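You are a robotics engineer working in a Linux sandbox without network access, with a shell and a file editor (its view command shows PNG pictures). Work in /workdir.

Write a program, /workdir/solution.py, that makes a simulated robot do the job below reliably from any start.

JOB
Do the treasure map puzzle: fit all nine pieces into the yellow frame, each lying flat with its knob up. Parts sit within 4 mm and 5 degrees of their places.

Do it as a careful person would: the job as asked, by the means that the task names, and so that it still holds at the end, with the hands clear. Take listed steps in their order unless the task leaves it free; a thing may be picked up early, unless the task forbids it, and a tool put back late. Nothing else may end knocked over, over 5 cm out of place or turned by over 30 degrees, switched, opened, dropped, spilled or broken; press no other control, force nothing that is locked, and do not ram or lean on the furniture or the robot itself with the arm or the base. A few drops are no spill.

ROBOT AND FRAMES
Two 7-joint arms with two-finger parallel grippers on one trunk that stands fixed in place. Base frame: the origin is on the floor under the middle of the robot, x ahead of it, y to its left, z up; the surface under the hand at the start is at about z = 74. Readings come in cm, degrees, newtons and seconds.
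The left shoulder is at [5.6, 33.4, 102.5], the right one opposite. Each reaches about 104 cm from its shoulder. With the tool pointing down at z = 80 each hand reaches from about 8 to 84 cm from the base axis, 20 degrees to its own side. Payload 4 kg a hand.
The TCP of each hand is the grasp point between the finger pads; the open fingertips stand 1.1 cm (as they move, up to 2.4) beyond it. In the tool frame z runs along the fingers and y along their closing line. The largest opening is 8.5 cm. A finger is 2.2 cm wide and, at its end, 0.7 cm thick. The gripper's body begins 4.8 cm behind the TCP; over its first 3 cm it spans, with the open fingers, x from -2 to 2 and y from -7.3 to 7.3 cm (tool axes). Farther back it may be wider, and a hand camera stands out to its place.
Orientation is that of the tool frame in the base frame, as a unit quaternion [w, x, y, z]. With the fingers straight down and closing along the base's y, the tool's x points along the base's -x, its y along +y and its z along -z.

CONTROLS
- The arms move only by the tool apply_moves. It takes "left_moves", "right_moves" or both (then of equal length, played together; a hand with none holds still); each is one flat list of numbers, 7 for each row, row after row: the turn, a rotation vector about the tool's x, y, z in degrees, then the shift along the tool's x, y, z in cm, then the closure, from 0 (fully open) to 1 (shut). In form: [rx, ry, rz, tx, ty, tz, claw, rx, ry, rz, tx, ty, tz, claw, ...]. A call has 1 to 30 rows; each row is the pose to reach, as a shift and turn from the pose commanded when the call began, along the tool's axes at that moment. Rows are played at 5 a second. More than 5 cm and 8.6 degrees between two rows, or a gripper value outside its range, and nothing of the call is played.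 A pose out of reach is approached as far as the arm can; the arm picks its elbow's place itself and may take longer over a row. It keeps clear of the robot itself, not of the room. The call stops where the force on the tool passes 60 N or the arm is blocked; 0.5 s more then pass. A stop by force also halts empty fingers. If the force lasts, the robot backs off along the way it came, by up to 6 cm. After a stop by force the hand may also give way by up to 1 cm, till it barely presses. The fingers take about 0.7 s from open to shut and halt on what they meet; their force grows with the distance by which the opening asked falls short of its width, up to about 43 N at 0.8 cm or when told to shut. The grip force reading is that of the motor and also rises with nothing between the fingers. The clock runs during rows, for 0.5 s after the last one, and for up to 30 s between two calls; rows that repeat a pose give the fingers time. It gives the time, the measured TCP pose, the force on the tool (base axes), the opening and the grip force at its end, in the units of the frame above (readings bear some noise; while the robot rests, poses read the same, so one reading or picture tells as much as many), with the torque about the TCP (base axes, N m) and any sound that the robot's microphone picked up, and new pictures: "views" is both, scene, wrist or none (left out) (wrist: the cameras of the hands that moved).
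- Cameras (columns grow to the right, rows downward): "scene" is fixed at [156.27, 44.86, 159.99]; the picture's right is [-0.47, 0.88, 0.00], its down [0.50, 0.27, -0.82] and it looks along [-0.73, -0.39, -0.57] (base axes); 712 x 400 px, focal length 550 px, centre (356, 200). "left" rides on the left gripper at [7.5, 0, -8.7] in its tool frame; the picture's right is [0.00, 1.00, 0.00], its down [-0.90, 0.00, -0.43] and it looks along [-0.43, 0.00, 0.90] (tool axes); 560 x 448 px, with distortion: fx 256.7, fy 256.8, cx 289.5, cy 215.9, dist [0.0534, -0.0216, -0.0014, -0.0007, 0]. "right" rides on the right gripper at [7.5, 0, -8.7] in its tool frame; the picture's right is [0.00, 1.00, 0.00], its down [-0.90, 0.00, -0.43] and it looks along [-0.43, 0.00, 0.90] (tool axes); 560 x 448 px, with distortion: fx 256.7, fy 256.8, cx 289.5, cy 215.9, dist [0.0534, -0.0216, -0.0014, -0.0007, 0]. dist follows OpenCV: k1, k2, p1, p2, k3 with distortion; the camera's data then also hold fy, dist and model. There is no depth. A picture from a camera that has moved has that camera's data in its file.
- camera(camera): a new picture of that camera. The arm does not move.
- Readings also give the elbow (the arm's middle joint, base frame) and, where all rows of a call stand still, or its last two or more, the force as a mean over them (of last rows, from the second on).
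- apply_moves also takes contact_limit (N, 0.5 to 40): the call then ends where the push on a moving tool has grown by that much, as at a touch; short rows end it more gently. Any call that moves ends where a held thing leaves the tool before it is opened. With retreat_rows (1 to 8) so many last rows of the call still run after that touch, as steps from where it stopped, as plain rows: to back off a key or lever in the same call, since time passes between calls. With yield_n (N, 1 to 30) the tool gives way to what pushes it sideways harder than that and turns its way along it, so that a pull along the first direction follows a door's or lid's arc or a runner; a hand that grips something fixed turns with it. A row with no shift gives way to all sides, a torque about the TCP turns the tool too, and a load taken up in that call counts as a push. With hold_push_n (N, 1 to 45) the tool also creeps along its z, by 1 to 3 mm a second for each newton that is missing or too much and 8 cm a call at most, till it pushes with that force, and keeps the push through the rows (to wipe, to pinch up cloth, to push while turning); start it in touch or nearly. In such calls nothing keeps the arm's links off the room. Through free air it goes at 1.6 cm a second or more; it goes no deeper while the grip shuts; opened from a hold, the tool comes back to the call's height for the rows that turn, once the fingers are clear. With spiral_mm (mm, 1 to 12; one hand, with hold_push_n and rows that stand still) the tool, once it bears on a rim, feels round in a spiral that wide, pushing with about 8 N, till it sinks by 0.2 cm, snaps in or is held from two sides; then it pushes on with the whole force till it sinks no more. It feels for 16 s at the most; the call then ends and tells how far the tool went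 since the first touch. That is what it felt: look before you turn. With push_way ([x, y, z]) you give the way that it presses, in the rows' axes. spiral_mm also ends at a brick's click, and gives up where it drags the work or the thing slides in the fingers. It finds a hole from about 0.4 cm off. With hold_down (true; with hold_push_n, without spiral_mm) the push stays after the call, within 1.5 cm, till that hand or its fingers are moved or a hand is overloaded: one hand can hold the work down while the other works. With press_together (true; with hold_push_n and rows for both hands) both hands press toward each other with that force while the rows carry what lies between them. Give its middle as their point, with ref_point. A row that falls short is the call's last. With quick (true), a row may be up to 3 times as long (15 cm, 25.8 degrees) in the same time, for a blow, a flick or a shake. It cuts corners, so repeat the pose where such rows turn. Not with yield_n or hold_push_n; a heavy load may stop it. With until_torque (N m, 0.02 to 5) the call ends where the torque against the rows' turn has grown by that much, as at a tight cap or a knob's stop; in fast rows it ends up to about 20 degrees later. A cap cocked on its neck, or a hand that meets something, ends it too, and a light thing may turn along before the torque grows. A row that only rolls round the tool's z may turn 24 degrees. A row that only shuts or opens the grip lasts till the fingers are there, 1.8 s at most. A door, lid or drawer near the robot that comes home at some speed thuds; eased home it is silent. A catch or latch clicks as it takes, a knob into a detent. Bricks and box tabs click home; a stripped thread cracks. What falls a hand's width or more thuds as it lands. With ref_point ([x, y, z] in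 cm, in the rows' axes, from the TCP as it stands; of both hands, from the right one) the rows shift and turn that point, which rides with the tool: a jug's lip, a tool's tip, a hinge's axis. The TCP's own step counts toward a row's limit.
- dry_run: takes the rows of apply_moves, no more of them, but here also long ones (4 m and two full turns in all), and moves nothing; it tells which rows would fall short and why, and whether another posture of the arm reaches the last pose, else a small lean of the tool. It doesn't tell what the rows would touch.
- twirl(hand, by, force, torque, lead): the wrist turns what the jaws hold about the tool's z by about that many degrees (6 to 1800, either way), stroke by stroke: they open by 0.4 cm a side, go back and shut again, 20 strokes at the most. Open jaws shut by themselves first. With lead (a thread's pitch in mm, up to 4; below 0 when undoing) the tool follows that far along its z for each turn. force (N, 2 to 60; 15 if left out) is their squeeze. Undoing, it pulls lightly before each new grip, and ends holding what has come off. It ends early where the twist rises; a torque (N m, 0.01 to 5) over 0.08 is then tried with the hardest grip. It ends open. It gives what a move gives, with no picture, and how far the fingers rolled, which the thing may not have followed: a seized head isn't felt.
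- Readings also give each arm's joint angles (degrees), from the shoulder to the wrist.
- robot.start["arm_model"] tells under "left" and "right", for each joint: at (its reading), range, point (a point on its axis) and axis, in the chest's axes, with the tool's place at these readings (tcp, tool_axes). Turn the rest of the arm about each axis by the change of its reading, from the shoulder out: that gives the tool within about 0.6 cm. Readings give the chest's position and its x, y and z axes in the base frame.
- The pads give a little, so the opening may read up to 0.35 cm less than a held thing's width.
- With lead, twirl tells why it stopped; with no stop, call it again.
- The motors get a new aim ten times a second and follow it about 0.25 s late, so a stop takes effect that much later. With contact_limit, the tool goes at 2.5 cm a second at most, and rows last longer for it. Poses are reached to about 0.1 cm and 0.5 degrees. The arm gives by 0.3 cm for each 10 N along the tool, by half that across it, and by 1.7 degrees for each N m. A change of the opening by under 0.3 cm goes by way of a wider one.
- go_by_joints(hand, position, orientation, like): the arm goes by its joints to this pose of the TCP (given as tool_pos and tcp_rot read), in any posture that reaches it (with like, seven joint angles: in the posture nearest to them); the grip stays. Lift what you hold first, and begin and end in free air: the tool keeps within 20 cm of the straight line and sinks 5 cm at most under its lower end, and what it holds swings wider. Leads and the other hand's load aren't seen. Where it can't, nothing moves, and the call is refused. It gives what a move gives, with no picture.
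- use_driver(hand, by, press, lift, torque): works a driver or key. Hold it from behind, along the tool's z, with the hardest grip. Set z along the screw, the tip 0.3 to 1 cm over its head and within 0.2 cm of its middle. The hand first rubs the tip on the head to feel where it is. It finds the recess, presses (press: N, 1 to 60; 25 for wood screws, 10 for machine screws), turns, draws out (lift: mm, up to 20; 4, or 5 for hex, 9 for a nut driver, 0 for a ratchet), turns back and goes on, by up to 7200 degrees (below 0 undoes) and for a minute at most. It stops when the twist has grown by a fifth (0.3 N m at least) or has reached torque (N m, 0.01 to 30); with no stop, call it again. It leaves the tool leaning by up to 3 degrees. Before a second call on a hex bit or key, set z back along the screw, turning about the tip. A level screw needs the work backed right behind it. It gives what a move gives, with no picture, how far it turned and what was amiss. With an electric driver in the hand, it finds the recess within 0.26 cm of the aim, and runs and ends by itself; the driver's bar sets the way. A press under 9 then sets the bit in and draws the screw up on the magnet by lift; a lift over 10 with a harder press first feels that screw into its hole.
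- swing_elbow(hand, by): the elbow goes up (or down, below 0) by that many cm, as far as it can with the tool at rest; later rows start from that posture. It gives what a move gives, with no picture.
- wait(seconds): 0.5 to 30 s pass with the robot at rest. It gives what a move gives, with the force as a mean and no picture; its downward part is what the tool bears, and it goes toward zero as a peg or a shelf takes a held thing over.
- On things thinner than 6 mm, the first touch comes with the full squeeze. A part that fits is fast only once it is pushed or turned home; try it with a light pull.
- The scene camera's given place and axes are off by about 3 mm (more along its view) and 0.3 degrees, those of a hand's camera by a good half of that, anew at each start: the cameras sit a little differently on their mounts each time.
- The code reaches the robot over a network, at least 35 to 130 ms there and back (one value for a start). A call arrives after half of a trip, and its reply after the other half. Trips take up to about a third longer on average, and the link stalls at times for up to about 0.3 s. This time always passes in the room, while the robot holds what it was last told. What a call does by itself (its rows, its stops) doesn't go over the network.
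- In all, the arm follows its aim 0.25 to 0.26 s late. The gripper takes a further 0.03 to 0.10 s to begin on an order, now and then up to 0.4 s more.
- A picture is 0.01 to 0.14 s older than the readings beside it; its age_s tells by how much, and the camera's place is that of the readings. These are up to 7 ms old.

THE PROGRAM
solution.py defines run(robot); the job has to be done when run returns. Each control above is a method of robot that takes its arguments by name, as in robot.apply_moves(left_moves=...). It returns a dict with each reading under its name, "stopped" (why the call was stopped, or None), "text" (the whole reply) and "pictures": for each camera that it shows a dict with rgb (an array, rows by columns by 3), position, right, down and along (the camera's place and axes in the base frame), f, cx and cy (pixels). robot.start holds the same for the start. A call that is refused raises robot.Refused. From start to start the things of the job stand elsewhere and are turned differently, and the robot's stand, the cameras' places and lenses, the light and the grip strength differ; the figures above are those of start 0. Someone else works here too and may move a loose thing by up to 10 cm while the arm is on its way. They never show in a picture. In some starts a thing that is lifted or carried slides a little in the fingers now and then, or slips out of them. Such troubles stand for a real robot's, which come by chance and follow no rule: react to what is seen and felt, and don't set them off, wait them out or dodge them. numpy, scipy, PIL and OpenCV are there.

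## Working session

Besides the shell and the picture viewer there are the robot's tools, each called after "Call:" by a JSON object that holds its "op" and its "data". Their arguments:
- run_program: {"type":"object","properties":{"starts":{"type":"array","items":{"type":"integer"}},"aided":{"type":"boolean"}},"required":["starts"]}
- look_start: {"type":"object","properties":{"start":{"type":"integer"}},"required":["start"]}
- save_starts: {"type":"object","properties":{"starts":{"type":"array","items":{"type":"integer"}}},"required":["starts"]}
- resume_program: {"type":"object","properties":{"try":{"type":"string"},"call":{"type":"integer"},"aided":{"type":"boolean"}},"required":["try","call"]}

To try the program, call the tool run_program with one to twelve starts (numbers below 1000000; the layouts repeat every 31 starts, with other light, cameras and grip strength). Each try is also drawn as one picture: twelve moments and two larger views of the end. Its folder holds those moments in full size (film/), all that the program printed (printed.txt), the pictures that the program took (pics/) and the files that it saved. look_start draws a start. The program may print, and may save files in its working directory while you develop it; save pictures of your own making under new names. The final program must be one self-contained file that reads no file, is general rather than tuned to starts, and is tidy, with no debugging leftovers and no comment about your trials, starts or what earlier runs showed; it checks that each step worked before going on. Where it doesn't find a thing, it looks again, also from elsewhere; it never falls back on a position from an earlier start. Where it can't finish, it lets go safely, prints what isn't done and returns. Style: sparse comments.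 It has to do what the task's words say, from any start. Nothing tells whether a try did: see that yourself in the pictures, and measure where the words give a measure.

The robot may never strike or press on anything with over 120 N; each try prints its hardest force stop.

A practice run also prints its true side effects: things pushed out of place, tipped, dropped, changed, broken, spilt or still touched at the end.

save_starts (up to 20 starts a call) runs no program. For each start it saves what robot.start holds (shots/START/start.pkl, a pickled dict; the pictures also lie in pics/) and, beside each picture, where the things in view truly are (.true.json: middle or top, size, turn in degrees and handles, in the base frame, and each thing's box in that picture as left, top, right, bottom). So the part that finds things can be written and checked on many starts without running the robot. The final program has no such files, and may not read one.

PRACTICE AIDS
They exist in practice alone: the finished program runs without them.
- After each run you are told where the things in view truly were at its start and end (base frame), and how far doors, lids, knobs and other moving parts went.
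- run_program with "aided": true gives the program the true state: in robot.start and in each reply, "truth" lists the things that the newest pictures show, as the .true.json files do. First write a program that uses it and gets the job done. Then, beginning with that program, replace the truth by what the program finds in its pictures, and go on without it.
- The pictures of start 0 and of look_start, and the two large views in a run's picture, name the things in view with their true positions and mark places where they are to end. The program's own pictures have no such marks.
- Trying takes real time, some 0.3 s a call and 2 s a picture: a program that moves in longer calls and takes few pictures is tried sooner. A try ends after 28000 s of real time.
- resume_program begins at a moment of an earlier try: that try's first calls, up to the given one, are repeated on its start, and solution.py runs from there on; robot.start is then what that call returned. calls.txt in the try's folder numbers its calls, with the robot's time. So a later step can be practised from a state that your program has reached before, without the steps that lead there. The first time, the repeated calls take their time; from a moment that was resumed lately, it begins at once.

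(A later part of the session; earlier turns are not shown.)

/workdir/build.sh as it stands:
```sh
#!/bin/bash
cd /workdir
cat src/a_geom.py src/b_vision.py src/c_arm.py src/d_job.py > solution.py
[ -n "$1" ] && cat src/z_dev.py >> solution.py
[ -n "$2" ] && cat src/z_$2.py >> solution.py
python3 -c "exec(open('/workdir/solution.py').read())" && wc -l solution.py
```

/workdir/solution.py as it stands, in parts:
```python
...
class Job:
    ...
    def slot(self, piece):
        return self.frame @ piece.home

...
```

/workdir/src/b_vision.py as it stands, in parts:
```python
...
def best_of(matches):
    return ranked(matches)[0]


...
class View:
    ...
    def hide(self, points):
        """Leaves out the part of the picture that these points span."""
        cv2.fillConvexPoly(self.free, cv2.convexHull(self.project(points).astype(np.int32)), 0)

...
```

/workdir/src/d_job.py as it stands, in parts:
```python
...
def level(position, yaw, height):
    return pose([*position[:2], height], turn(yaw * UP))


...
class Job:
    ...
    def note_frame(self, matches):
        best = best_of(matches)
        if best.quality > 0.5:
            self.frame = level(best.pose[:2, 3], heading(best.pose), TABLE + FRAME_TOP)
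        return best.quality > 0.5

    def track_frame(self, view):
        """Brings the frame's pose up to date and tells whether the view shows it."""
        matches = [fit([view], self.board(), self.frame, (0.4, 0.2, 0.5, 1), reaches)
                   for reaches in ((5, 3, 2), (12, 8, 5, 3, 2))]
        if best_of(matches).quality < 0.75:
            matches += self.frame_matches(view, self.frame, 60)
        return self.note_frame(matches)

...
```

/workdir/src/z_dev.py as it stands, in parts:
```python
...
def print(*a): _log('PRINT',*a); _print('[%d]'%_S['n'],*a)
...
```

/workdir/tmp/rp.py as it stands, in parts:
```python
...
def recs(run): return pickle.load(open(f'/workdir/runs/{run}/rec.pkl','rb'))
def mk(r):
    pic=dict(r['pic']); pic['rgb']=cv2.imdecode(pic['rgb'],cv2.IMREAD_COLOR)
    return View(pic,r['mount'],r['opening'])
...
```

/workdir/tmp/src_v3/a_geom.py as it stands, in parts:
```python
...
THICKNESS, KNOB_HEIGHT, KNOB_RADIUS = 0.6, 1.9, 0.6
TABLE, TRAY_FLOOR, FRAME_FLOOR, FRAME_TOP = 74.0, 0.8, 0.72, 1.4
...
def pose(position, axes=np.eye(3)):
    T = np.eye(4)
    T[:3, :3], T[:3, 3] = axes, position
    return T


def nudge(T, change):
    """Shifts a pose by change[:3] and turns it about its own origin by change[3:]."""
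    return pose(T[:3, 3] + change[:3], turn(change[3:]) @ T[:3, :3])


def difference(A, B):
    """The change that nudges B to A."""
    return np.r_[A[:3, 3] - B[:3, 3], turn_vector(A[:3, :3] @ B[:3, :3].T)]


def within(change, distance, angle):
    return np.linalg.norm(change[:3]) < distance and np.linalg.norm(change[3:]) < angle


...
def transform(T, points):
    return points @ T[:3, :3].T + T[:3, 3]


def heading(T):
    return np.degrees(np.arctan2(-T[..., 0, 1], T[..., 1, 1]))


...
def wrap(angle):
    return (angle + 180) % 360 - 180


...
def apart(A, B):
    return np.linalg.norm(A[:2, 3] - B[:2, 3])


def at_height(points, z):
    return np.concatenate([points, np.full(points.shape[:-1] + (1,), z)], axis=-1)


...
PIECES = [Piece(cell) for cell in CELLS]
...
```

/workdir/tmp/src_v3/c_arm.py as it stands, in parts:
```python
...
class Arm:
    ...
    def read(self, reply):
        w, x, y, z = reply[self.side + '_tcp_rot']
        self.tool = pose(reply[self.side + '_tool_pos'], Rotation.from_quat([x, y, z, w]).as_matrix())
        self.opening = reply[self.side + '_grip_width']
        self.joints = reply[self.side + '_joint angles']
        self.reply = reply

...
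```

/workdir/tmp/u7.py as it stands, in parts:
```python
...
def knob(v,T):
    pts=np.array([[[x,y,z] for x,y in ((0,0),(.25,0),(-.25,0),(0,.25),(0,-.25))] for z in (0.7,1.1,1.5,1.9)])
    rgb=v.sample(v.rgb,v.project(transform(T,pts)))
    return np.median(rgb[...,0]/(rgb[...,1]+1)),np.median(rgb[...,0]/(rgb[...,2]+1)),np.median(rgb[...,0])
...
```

View /workdir/tmp/v12.png

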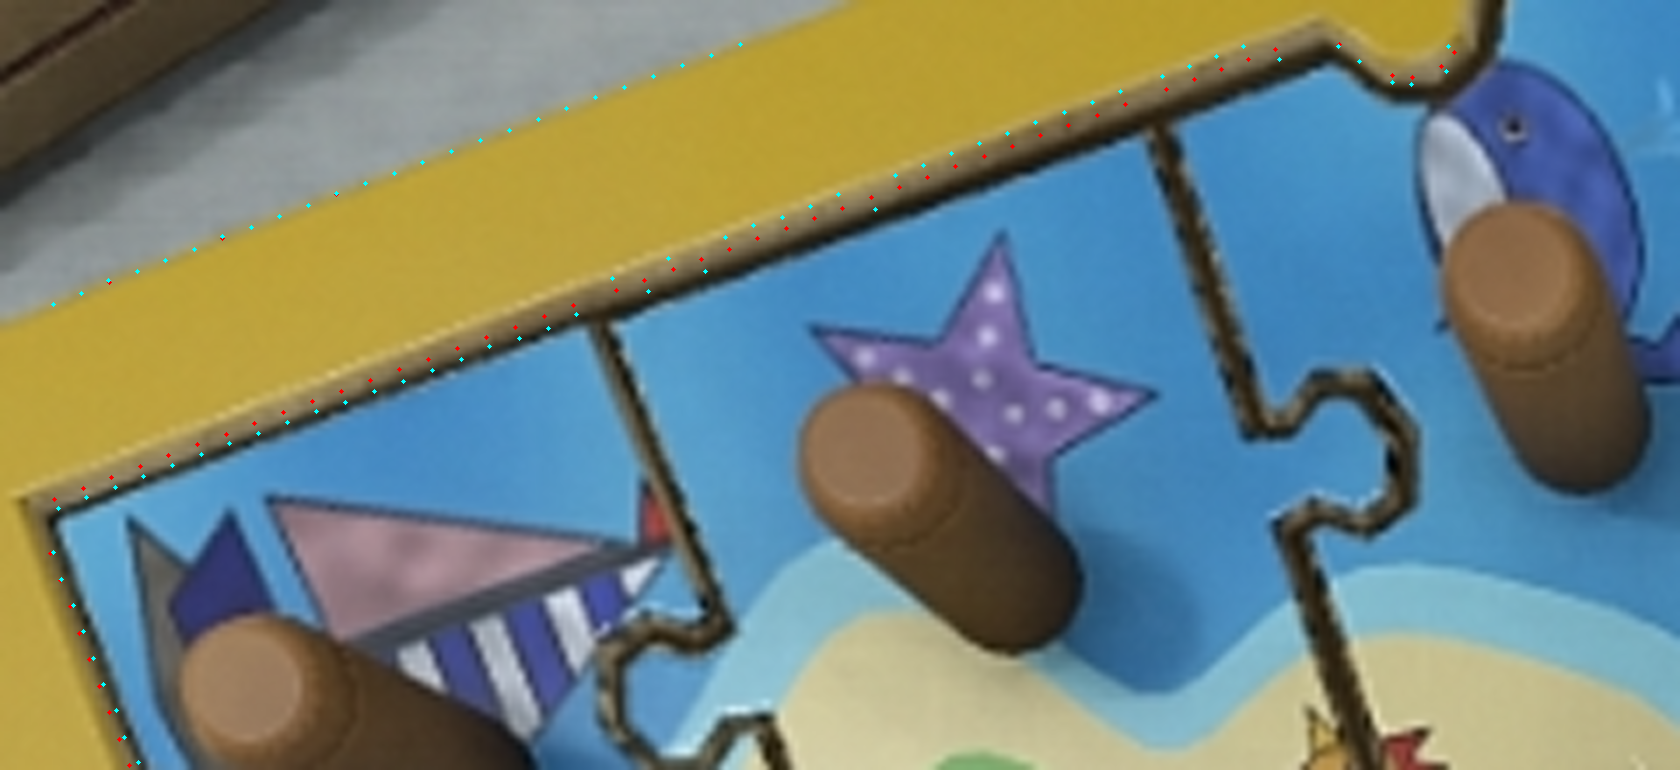

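```bash
cd /workdir && python3 - <<'E'
p='src/d_job.py'; s=open(p).read()
a='''        best = best_of(matches)
        if best.quality > 0.5:
            self.frame = level(best.pose[:2, 3], heading(best.pose), TABLE + FRAME_TOP)
        return best.quality > 0.5
'''
b='''        """Takes the best match for the frame; a weak one will do where it only confirms the last."""
        _, T, quality = best_of(matches)
        unmoved = self.frame is not None and within(difference(T, self.frame), 0.3, 1.5)
        found = quality > (0.38 if unmoved else 0.5)
        if found:
            self.frame = level(T[:2, 3], heading(T), TABLE + FRAME_TOP)
        return found
'''
assert a in s; open(p,'w').write(s.replace(a,b))
E
cat > tmp/v13.py <<'E'
from rp import *
class R: 
    start=pickle.load(open('/workdir/shots/0/start.pkl','rb'))
rng=np.random.default_rng(1); C=Counter()
for run in sys.argv[1:]:
    for r in recs(run):
        if r['by'] not in ('sight','insert') or 'F' not in r['truth']: continue
        v=mk(r)
        if r['held']:
            p=PIECES[r['held'][0]]; T=max([f for f in r['fits'] if f[0]==r['held'][0]],key=lambda f:f[2])[1]
            v.hide(transform(T, np.vstack([at_height(1.04 * p.outline, z) for z in (0, -THICKNESS)])))
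        j=Job(R); j.seated={PIECES[k] for k in r['seated']}
        d=rng.choice([0.6,1,1.5,2,3,5,8]); a=rng.uniform(0,6.3); 
        if rng.random()<.5: a=np.radians(heading(r['frame'])+90*rng.integers(4))
        j.frame=nudge(r['frame'],np.r_[d*np.cos(a),d*np.sin(a),0,0,0,rng.choice([0,0,1])*rng.uniform(-20,20)]); prior=j.frame
        ok=j.track_frame(v); right=apart(j.frame,r['truth']['F'][0])<.35 and abs(wrap(heading(j.frame)-heading(r['truth']['F'][0])))<2
        C['lost' if not ok else 'right' if right else 'WRONG']+=1
        if ok and not right: print(run,r['n'],d,difference(prior,r['frame']),difference(j.frame,r['frame']))
print(C)
E
cd tmp; python3 v13.py $(cd ../runs; ls -d 014_*) > a.txt & python3 v13.py $(cd ../runs; ls -d 013_*) > b.txt; wait; cat a.txt b.txt
```

```text
014_start27 80 1.5 [-1.5 -0.   0.   0.   0.   0. ] [-1.63 -0.02  0.    0.    0.   -0.08]
Counter({'right': 256, 'lost': 15, 'WRONG': 1})
Counter({'right': 215, 'lost': 1})
```

```bash
cd /workdir && cp -r src tmp/src_v4 && python3 - <<'E'
import re
drop=['"""The change that nudges B to A."""','"""The cut from corner a to its neighbour b."""','"""How yellow a pixel is."""',
'"""Leaves out the part of the picture that these points span."""','"""The share of the shape\'s face that has its colours."""',
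'"""Whether the picture is brown where a piece at T has its knob."""','"""How far the fingertips stand beyond the TCP."""',
'"""Goes through the goals and tells whether it got to the last one without a stop."""','"""Takes the empty hand to goal, over the things on the table."""',
'"""Plays poses while pushing straight down."""','"""Whether the view shows the piece within that distance of T."""',
'"""Brings the held piece to just over its slot."""','"""Feels for the slot in one light circle."""','"""Leaves the working hand empty, open and above the pieces."""',
'"""Spots on a tray near this place that have room for a piece."""','"""Brings the frame\'s pose up to date and tells whether the view shows it."""',
'"""A view of this place from above, or from as near as the arm gets."""','"""How high the lower edge of the fingertips is over the plane of T."""',
'"""The camera\'s mount and the frame\'s pose that best explain several views of the frame."""','"""Lifts the held piece just clear of the other knobs and takes it over goal."""']
n=0
for f in ('a_geom','b_vision','c_arm','d_job'):
    p='src/%s.py'%f; L=open(p).read().split('\n'); K=[l for l in L if l.strip() not in drop]; n+=len(L)-len(K)
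    s='\n'.join(K)
    if f=='a_geom': s=s.rstrip('\n')+'\n'
    if f=='b_vision': s='\n'+s.lstrip('\n')
    open(p,'w').write(s)
print(n,len(drop))
E
./build.sh && grep -c '"""\|# ' solution.py && sed -n 168,190p solution.py && sed -n '/^Hold = /,$p' solution.py
```

```text
20 20
958 solution.py
51
                    edges.append(edge_points(cut_line((j, i), end), -THICKNESS, 0.25, True))
        self.edges = np.vstack(edges)

    @staticmethod
    def colour(rgb):
        return np.clip(((rgb[..., :2].min(-1) - rgb[..., 2]) / (rgb[..., 0] + 10) - 0.25) / 0.15, 0, 1)


PIECES = [Piece(cell) for cell in CELLS]
EMPTY_FRAME = Frame()

Trace = namedtuple('Trace', 'points pixels across found seen')
Match = namedtuple('Match', 'shape pose quality')
CAMERA_IN_TOOL = pose([7.5, 0, -8.7], turn([0, -25.5, 0]) @ turn([0, 0, 90]))


def fingertip(opening):
    return np.sqrt(5.7 ** 2 - (opening / 2 - 0.55) ** 2) - 3.3


def ranked(matches):
    return sorted(matches, key=lambda match: -match.quality)

Hold = namedtuple('Hold', 'piece pose origin')
Plan = namedtuple('Plan', 'cost piece arm grip goal')
ON_TABLE, ON_TRAY, ON_FRAME = (TABLE + floor + THICKNESS for floor in (0, TRAY_FLOOR, FRAME_TOP))
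CARRY_HEIGHT = ON_TRAY + 4.0
PEEK, HOVER = 4.5, 1.05
MOST_TRIES, MOST_SETBACKS = 8, 30
SEARCH_PATTERN = [(0, -30), (0, 30), (0, 0), (-3, 48), (-3, -48), (12, -20), (12, 20), (-12, -20), (-12, 20)]
# The ways in which a piece can lie: flat, or with one side propped up.
LIES = [pose(2.7 * np.sin(np.radians(lean)) * UP, turn(lean * turn(angle * UP)[0]))
        for lean, step in ((0, 360), (12, 60), (22, 45), (31, 36)) for angle in range(0, 360, step)]


def level(position, yaw, height):
    return pose([*position[:2], height], turn(yaw * UP))


def name(piece):
    return 'the piece of row %d, column %d' % (3 - piece.cell[0], piece.cell[1] + 1)


def shows(view, piece, T, distance):
    match = fit([view], piece, T, (0.3, 0.1, 0.3, 3))
    return match.quality > 0.45 and within(difference(match.pose, T), distance, 4)


def best_lie(view, hit):
    """A piece lies as the scan took it to, unless a slant explains the picture much better."""
    return best_of([fit([view], hit.shape, hit.pose, (1, 1, 0.3, 4), (6, 4, 2, 2)),
                    fit([view], hit.shape, hit.pose, (0.5, 1, 12, 5), (8, 5, 3, 2, 2), doubt=0.15)])


def best_hold(view, piece, expected, closing_line):
    """A piece sits in the fingers as it was taken, unless a slide explains the picture much better."""
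    matches = [fit([view], piece, expected, (0.2, 0.06, 0.7, 2))]
    for yaw, drop, pitch in product(range(-32, 33, 8), (0, 0.4, 0.8), (0, -10, 10)):
        start = nudge(expected, np.r_[-drop * UP, yaw * UP + pitch * closing_line])
        lean, doubt = (6, 0.22) if pitch else (0.7, 0.1)
        matches.append(fit([view], piece, start, (0.6, 0.15, lean, 5), (12, 8, 5, 3, 2), doubt))
    return best_of(matches)


class Job:
    def __init__(self, robot):
        self.robot = robot
        self.arms = [Arm(robot, 'right'), Arm(robot, 'left')]
        self.frame = None
        self.loose, self.seated, self.doubted = {}, set(), []
        self.tries = Counter()
        self.lead = None

    def slot(self, piece):
        return self.frame @ piece.home

    def board(self):
        return Frame([piece.cell for piece in self.seated])

    def over_frame(self, T):
        return (abs(transform(np.linalg.inv(self.frame), T[:3, 3])[:2]) < FRAME_HALF + 2).all()

    def missing(self):
        return [piece for piece in PIECES if piece not in self.seated and piece not in self.loose]

    def due(self):
        return [piece for piece in self.loose if self.tries[piece] < MOST_TRIES]

    def nearest(self, place):
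        return self.arms[int(place[1] > 0)]

    def use(self, arm):
        for other in self.arms:
            if other is not arm:
                other.park()
        self.arm = arm
        arm.untangle()
        if self.frame is not None and not arm.calibrated:
            self.calibrate()

    def calibrate(self):
        views = [self.arm.survey(self.frame[:2, 3], *way) for way in ((23, 60), (29, 0), (23, -60))]
        mount, frame = calibrate(views, self.board(), self.frame)
        if min(fit([view], self.board(), frame, (0.1, 0.1, 0.2, 0.3)).quality for view in views) < 0.5:
            raise Setback('the views of the frame do not agree')
        self.frame, self.arm.mount, self.arm.calibrated = frame, mount, True

    def find_frame(self):
        if self.frame is not None and self.track_frame(self.arm.survey(self.frame[:2, 3])):
            return
        self.frame = None
        scene = View(self.robot.camera(camera='scene')['pictures']['scene'])
        hits = scene.scan(EMPTY_FRAME, pose([60, 0, TABLE + FRAME_TOP]), 40, count=4)
        for place in [hit.pose[:2, 3] for hit in hits] + list(product([60], (0, -25, 25))):
            self.use(self.nearest(place))
            view = self.arm.survey(place)
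            if self.note_frame(self.frame_matches(view, pose([*place, TABLE + FRAME_TOP]), 180)):
                return
        raise Setback('the frame was not found')

    def frame_matches(self, view, plane, most_turn):
        hits = view.scan(EMPTY_FRAME, plane, 14, count=6)
        return [fit([view], self.board(), hit.pose, (0.5, 0.3, 0.5, 3), (12, 8, 5, 3, 2))
                for hit in hits if abs(wrap(heading(hit.pose) - heading(plane))) <= most_turn]

    def note_frame(self, matches):
        """Takes the best match for the frame; a weak one will do where it only confirms the last."""
        _, T, quality = best_of(matches)
        unmoved = self.frame is not None and within(difference(T, self.frame), 0.3, 1.5)
        found = quality > (0.38 if unmoved else 0.5)
        if found:
            self.frame = level(T[:2, 3], heading(T), TABLE + FRAME_TOP)
        return found

    def track_frame(self, view):
        matches = [fit([view], self.board(), self.frame, (0.4, 0.2, 0.5, 1), reaches)
                   for reaches in ((5, 3, 2), (12, 8, 5, 3, 2))]
        if best_of(matches).quality < 0.75:
            matches += self.frame_matches(view, self.frame, 60)
        return self.note_frame(matches)

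    def unlikely(self, piece, T):
        """Whether the piece was last seen elsewhere, or a closer look has failed to find it here."""
        return (apart(T, self.loose.get(piece, T)) > 3
                or any(other is piece and apart(T, place) < 1.5 for other, place in self.doubted))

    def is_piece(self, view, match):
        """Glare can wash the colours out, but on the frame only they tell a piece from its printed outline."""
        piece, T, quality = match
        if quality < (0.7 if self.unlikely(piece, T) else 0.5) or not view.knobbed(T):
            return False
        return view.coloured(piece, T) > 0.15 or (quality > 0.7 and not self.over_frame(T))

    def recognise(self, view, planes, radius, shapes=None):
        """Notes the loose pieces that the view shows within radius of the planes' origins."""
        shapes = shapes or [piece for piece in PIECES if piece not in self.seated]
        known = {**self.loose, **{piece: self.slot(piece) for piece in self.seated}}
        # A known piece that does not show may lie under the one sought, so its place is searched too.
        taken = {piece: T for piece, T in known.items() if piece not in shapes and shows(view, piece, T, 1)}
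        hits = ranked(hit for shape, plane in product(shapes, planes)
                      for hit in view.scan(shape, plane, radius, 3, taken.values()))
        for match in ranked(best_lie(view, hit) for hit in hits[:60] if hit.quality > 0.35):
            piece, T = match.shape, match.pose
            vacant = piece not in taken and all(apart(T, other) > 1.5 for other in taken.values())
            if vacant and self.is_piece(view, match):
                self.loose = {other: place for other, place in self.loose.items() if apart(T, place) > 1.5}
                self.loose[piece] = taken[piece] = T

    def look_round(self, place, twist, for_strays):
        if not self.missing():
            return
        self.use(self.nearest(place))
        view = self.arm.survey(place, twist=twist)
        self.recognise(view, [pose([*place, ON_TRAY])], 20)
        if self.missing():
            self.recognise(view, [pose([*place, z]) for z in (ON_TABLE, ON_FRAME)], 20, self.missing())
        strays = [piece for piece in self.missing() if self.tries[piece]]
        if strays and for_strays:
            spots = [spot for spot in grid(3, 4).reshape(-1, 2) if np.linalg.norm(spot) < 13]
            planes = [pose([*place + spot, ON_TRAY + 0.3]) @ lie for spot in spots for lie in LIES[7:]]
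            self.recognise(view, planes, 2.2, strays)

    def search(self):
        """Looks for the pieces whose place is not known, first round the place where one was lost."""
        for twist in (0, 60, -60) if self.lead is not None else ():
            self.look_round(self.lead, twist, True)
        for twist, offset in product((0, 50), SEARCH_PATTERN):
            self.look_round(self.frame[:2, 3] + offset, twist, twist > 0)
        self.lead = None

    def examine(self, piece):
        """Views from three sides tell how high and how slanted a piece lies, which one view does not."""
        place = self.loose[piece][:2, 3]
        self.use(self.nearest(place))
        views = [self.arm.survey(place + offset, 20) for offset in ((-4, 0), (3, 6), (3, -6))]
        planes = [pose([*place, z]) @ lie for z in (ON_TABLE, ON_TRAY, ON_FRAME) for lie in LIES]
        hits = ranked(view.scan(piece, plane, 2.2, 1)[0] for view in views for plane in planes)
        _, T, quality = best_of(fit(views, piece, hit.pose, (1, 1, 8, 5), (12, 8, 5, 3, 2, 2)) for hit in hits[:40])
        if quality > 0.5:
            self.loose[piece] = T if slant(T) > 3 else level(T[:2, 3], heading(T), T[2, 3])
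        else:
            self.doubted.append((piece, self.loose[piece]))

    def best_plan(self, piece, start, goal):
        """The easiest way from start to goal in one grip; a new try prefers another side of the knob."""
        tries, takes, plans = self.tries[piece], start @ GRIPS, []
        novelty = 2 * min(tries, 1) * (1 + np.cos(np.radians(GRIP_ANGLES[:, 0] + 140 * tries)))
        lopsided = (takes[:, 2, 1] / 0.25) ** 2 + (np.maximum(takes[:, 2, 2] + 0.86, 0) / 0.05) ** 2
        lifts = level(start[:2, 3], heading(start), start[2, 3]) @ GRIPS
        for arm in self.arms:
            strain = np.maximum(arm.strain(takes), arm.strain(lifts)) + arm.strain(goal @ GRIPS)
            costs = GRIP_COSTS + novelty + lopsided + strain
            plans.append(Plan(costs.min() + 2 * (arm is not self.arm), piece, arm, GRIPS[costs.argmin()], goal))
        return min(plans, key=lambda plan: plan.cost)

    def next_plan(self):
        """Strays first, then from the middle outwards, so that no piece has to go between two others."""
        strays = [piece for piece in self.due() if self.tries[piece] or self.over_frame(self.loose[piece])]
        pieces = strays or self.due()
        plans = [self.best_plan(piece, self.loose[piece], self.slot(piece)) for piece in pieces]
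        plans = [plan for plan in plans if np.isfinite(plan.cost)
                 and all(apart(T, plan.goal) > 7 for piece, T in self.loose.items() if piece is not plan.piece)]
        if not plans:
            return self.plan_stopover(min(pieces, key=lambda piece: self.tries[piece]))
        return min(plans, key=lambda plan: (-plan.piece.cell.count(1), plan.cost))

    def bare_spots(self, place):
        self.use(self.nearest(place))
        rgb, free = self.arm.survey(place).flatten(pose([*place, TABLE + TRAY_FLOOR]), 80, 0.25)
        maroon = free & (rgb[..., 0] > 1.2 * rgb[..., 1:].max(-1)) & (rgb[..., 2] > 0.75 * rgb[..., 1])
        bare = np.pad(cv2.medianBlur(maroon.astype(np.uint8), 5), 1)
        room = 0.25 * cv2.distanceTransform(bare, cv2.DIST_L2, 5)
        return place - 20 + 2 * np.argwhere(room[1::8, 1::8].T > 5.2)

    def plan_stopover(self, piece):
        """Takes the piece to a bare spot from which one grip gets it to its slot."""
        self.tries[piece] += 1
        start, slot = self.loose[piece], self.slot(piece)
        for offset in sorted((-30, 30), key=lambda y: abs(self.frame[1, 3] + y - start[1, 3])):
            plans = []
            for spot, yaw in product(self.bare_spots(self.frame[:2, 3] + (0, offset)), range(0, 360, 30)):
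                stop = level(spot, yaw, ON_TRAY)
                plan = self.best_plan(piece, start, stop)
                plans.append(plan._replace(cost=plan.cost + self.best_plan(piece, stop, slot).cost))
            best = min(plans, key=lambda plan: plan.cost, default=None)
            if best and np.isfinite(best.cost):
                return best
        raise Setback('there is no way to bring %s to its slot' % name(piece))

    def pick(self, piece, grip):
        arm, expected = self.arm, self.loose.pop(piece)
        self.lead = expected[:2, 3]
        arm.travel(expected @ raised(grip, PEEK), AJAR, look=True)
        view = arm.view()
        self.recognise(view, [expected], 1.6)
        seen = self.loose.get(piece)
        if seen is None or not within(difference(seen, expected), 2, 12):
            raise Setback('%s does not lie as it did' % name(piece))
        del self.loose[piece]
        # The fingertips feel for the face, which tells its height better than the picture does.
        if not arm.lower(seen @ raised(grip, -1.6), step=0.4) or arm.tips_over(seen) > 1:
            raise Setback('the fingers did not come down beside the knob')
        seen = fit([view], piece, seen @ pose(arm.tips_over(seen) * UP), (0.3, 0, 0.1, 2)).pose
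        arm.reach(seen @ grip)
        arm.grip(SHUT)
        if abs(arm.opening - 2 * KNOB_RADIUS) > 0.35:
            raise Setback('the fingers missed the knob')
        arm.held = Hold(piece, np.linalg.inv(arm.tool) @ seen, seen)

    def tool_for(self, T):
        return T @ np.linalg.inv(self.arm.held.pose)

    def carried(self):
        return self.arm.tool @ self.arm.held.pose

    def carry(self, goal, look=False):
        arm = self.arm
        height = max(CARRY_HEIGHT, arm.held.origin[2, 3] + 2.5)
        T = self.carried()
        if T[2, 3] < height - 0.3:
            arm.reach(raised(arm.aim, height - T[2, 3]), self.tool_for(level(T[:2, 3], heading(T), height)))
        arm.reach(self.tool_for(raised(goal, height - goal[2, 3])), look=look)

    def sight(self):
        """Measures how the piece sits in the fingers and where the frame lies, in one picture."""
        arm, view, piece = self.arm, self.arm.view(), self.arm.held.piece
        match = best_hold(view, piece, self.carried(), arm.tool[:3, 1])
        if match.quality < 0.3:
            raise Setback('%s cannot be made out in the fingers' % name(piece))
        arm.held = arm.held._replace(pose=np.linalg.inv(arm.tool) @ match.pose)
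        view.hide(transform(match.pose, np.vstack([at_height(1.04 * piece.outline, z) for z in (0, -THICKNESS)])))
        if not self.track_frame(view):
            raise Setback('the frame does not lie as it did')

    def line_up(self, piece):
        for _ in range(3):
            self.carry(self.slot(piece), look=True)
            self.sight()
            if apart(self.carried(), self.slot(piece)) < 1:
                self.arm.move(self.tool_for(raised(self.slot(piece), HOVER)), step=0.5, contact_limit=5, look=True)
                self.sight()
                hover = self.tool_for(raised(self.slot(piece), HOVER))
                error = difference(hover, self.arm.aim)
                if within(error, 0.1, 1) or within(error, 1, 25) and self.arm.move(hover, step=0.3, contact_limit=5):
                    return hover
        raise Setback('%s cannot be lined up with its slot' % name(piece))

    def wiggle(self, piece, radius):
        middle = raised(self.slot(piece), self.carried()[2, 3] - self.slot(piece)[2, 3])
        angles = np.linspace(0, 2 * np.pi, 13)
        circle = [radius * np.r_[np.cos(a), np.sin(a), 0, 0, 0, 7 * np.sin(3 * a)] for a in angles]
        self.arm.press([self.tool_for(nudge(middle, change)) for change in circle + 2 * [np.zeros(6)]], 2)

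    def seat(self, piece):
        """Lowers the held piece and tells whether it got down to the frame's floor, or sank after catching."""
        self.arm.lower(raised(self.line_up(piece), -HOVER - 0.7))
        floor = max(self.slot(piece)[2, 3] + 0.25, self.carried()[2, 3] - 0.4)
        for radius in (0.12, 0.2, 0.3):
            if self.carried()[2, 3] > floor:
                self.wiggle(piece, radius)
        return self.carried()[2, 3] <= floor

    def insert(self, piece):
        arm = self.arm
        if not self.seat(piece):
            self.seat(piece)
        self.release()
        # Patting the face presses it home and tells whether it lies level with the rest.
        arm.lower(raised(arm.aim, -1.8))
        flush = arm.tips_over(self.slot(piece)) < 0.2
        arm.reach(raised(arm.aim, PEEK), look=True)
        view = arm.view()
        self.seated.add(piece)
        if not (self.track_frame(view) and flush and self.sits(view, piece)):
            self.seated.remove(piece)
            raise Setback('%s did not go in' % name(piece))

    def sits(self, view, piece):
        return shows(view, piece, self.slot(piece), 0.35)

    def release(self):
        self.lead = self.arm.tool[:2, 3]
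        self.arm.held = None
        self.arm.grip(AJAR)

    def lay_down(self, goal):
        piece = self.arm.held.piece
        self.carry(goal)
        self.arm.lower(self.tool_for(raised(goal, -0.8)), step=0.4)
        self.release()
        self.loose[piece] = goal
        self.arm.reach(raised(self.arm.aim, PEEK))

    def transfer(self, plan):
        self.use(plan.arm)
        self.tries[plan.piece] += 1
        self.pick(plan.piece, plan.grip)
        if apart(plan.goal, self.slot(plan.piece)) < 2:
            self.insert(plan.piece)
        else:
            self.lay_down(plan.goal)
        self.lead = None

    def inspect(self):
        """Looks the whole puzzle over; a piece that no view shows in its slot no longer counts as seated."""
        doubtful, shown = set(self.seated), False
        self.use(self.nearest(self.frame[:2, 3]))
        for twist in (0, 50, -50):
            if doubtful:
                view = self.arm.survey(self.frame[:2, 3], 23, twist)
                if self.track_frame(view):
                    doubtful, shown = {piece for piece in doubtful if not self.sits(view, piece)}, True
        if doubtful and not shown:
            raise Setback('the frame does not lie as it did')
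        if doubtful:
            self.seated -= doubtful
            self.lead = self.frame[:2, 3]
            raise Setback('; '.join(map(name, doubtful)) + ': not in place')

    def put_back(self):
        if self.arm.holding():
            self.lay_down(self.arm.held.origin)

    def empty_hand(self):
        arm = self.arm
        self.attempt(self.put_back)
        if arm.holding():
            arm.lower(raised(arm.aim, ON_TABLE - 1 - self.carried()[2, 3]), step=0.4)
            self.release()
        elif arm.held:
            # A piece that slipped lies some way back along the path.
            back = (arm.held.origin - arm.tool)[:2, 3]
            self.release()
            self.lead = self.lead + back * 7 / max(7, np.linalg.norm(back))
        elif arm.claw == SHUT:
            self.release()
        if arm.aim[2, 3] < CARRY_HEIGHT + 3:
            arm.move(raised(arm.aim, PEEK))

    def work(self):
        """Goes on from wherever the job stands, for as long as there is something to do."""
        self.empty_hand()
        self.find_frame()
        self.search()
        while self.due():
            for piece in self.due():
                if self.tries[piece]:
                    self.examine(piece)
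            while self.due():
                self.transfer(self.next_plan())
            self.search()
        self.inspect()

    def attempt(self, action):
        try:
            action()
        except (Setback, self.robot.Refused) as setback:
            print('Setback:', setback)
            return False
        return True


def run(robot):
    job = Job(robot)
    checked = any(job.attempt(job.work) for _ in range(MOST_SETBACKS))
    for action in [job.empty_hand] + [arm.park for arm in job.arms]:
        job.attempt(action)
    undone = [name(piece) for piece in PIECES if piece not in job.seated]
    if undone:
        print('Not fitted:', '; '.join(undone))
    else:
        print('All nine pieces are fitted.' if checked else 'All nine pieces were put in, but the last check failed.')
```

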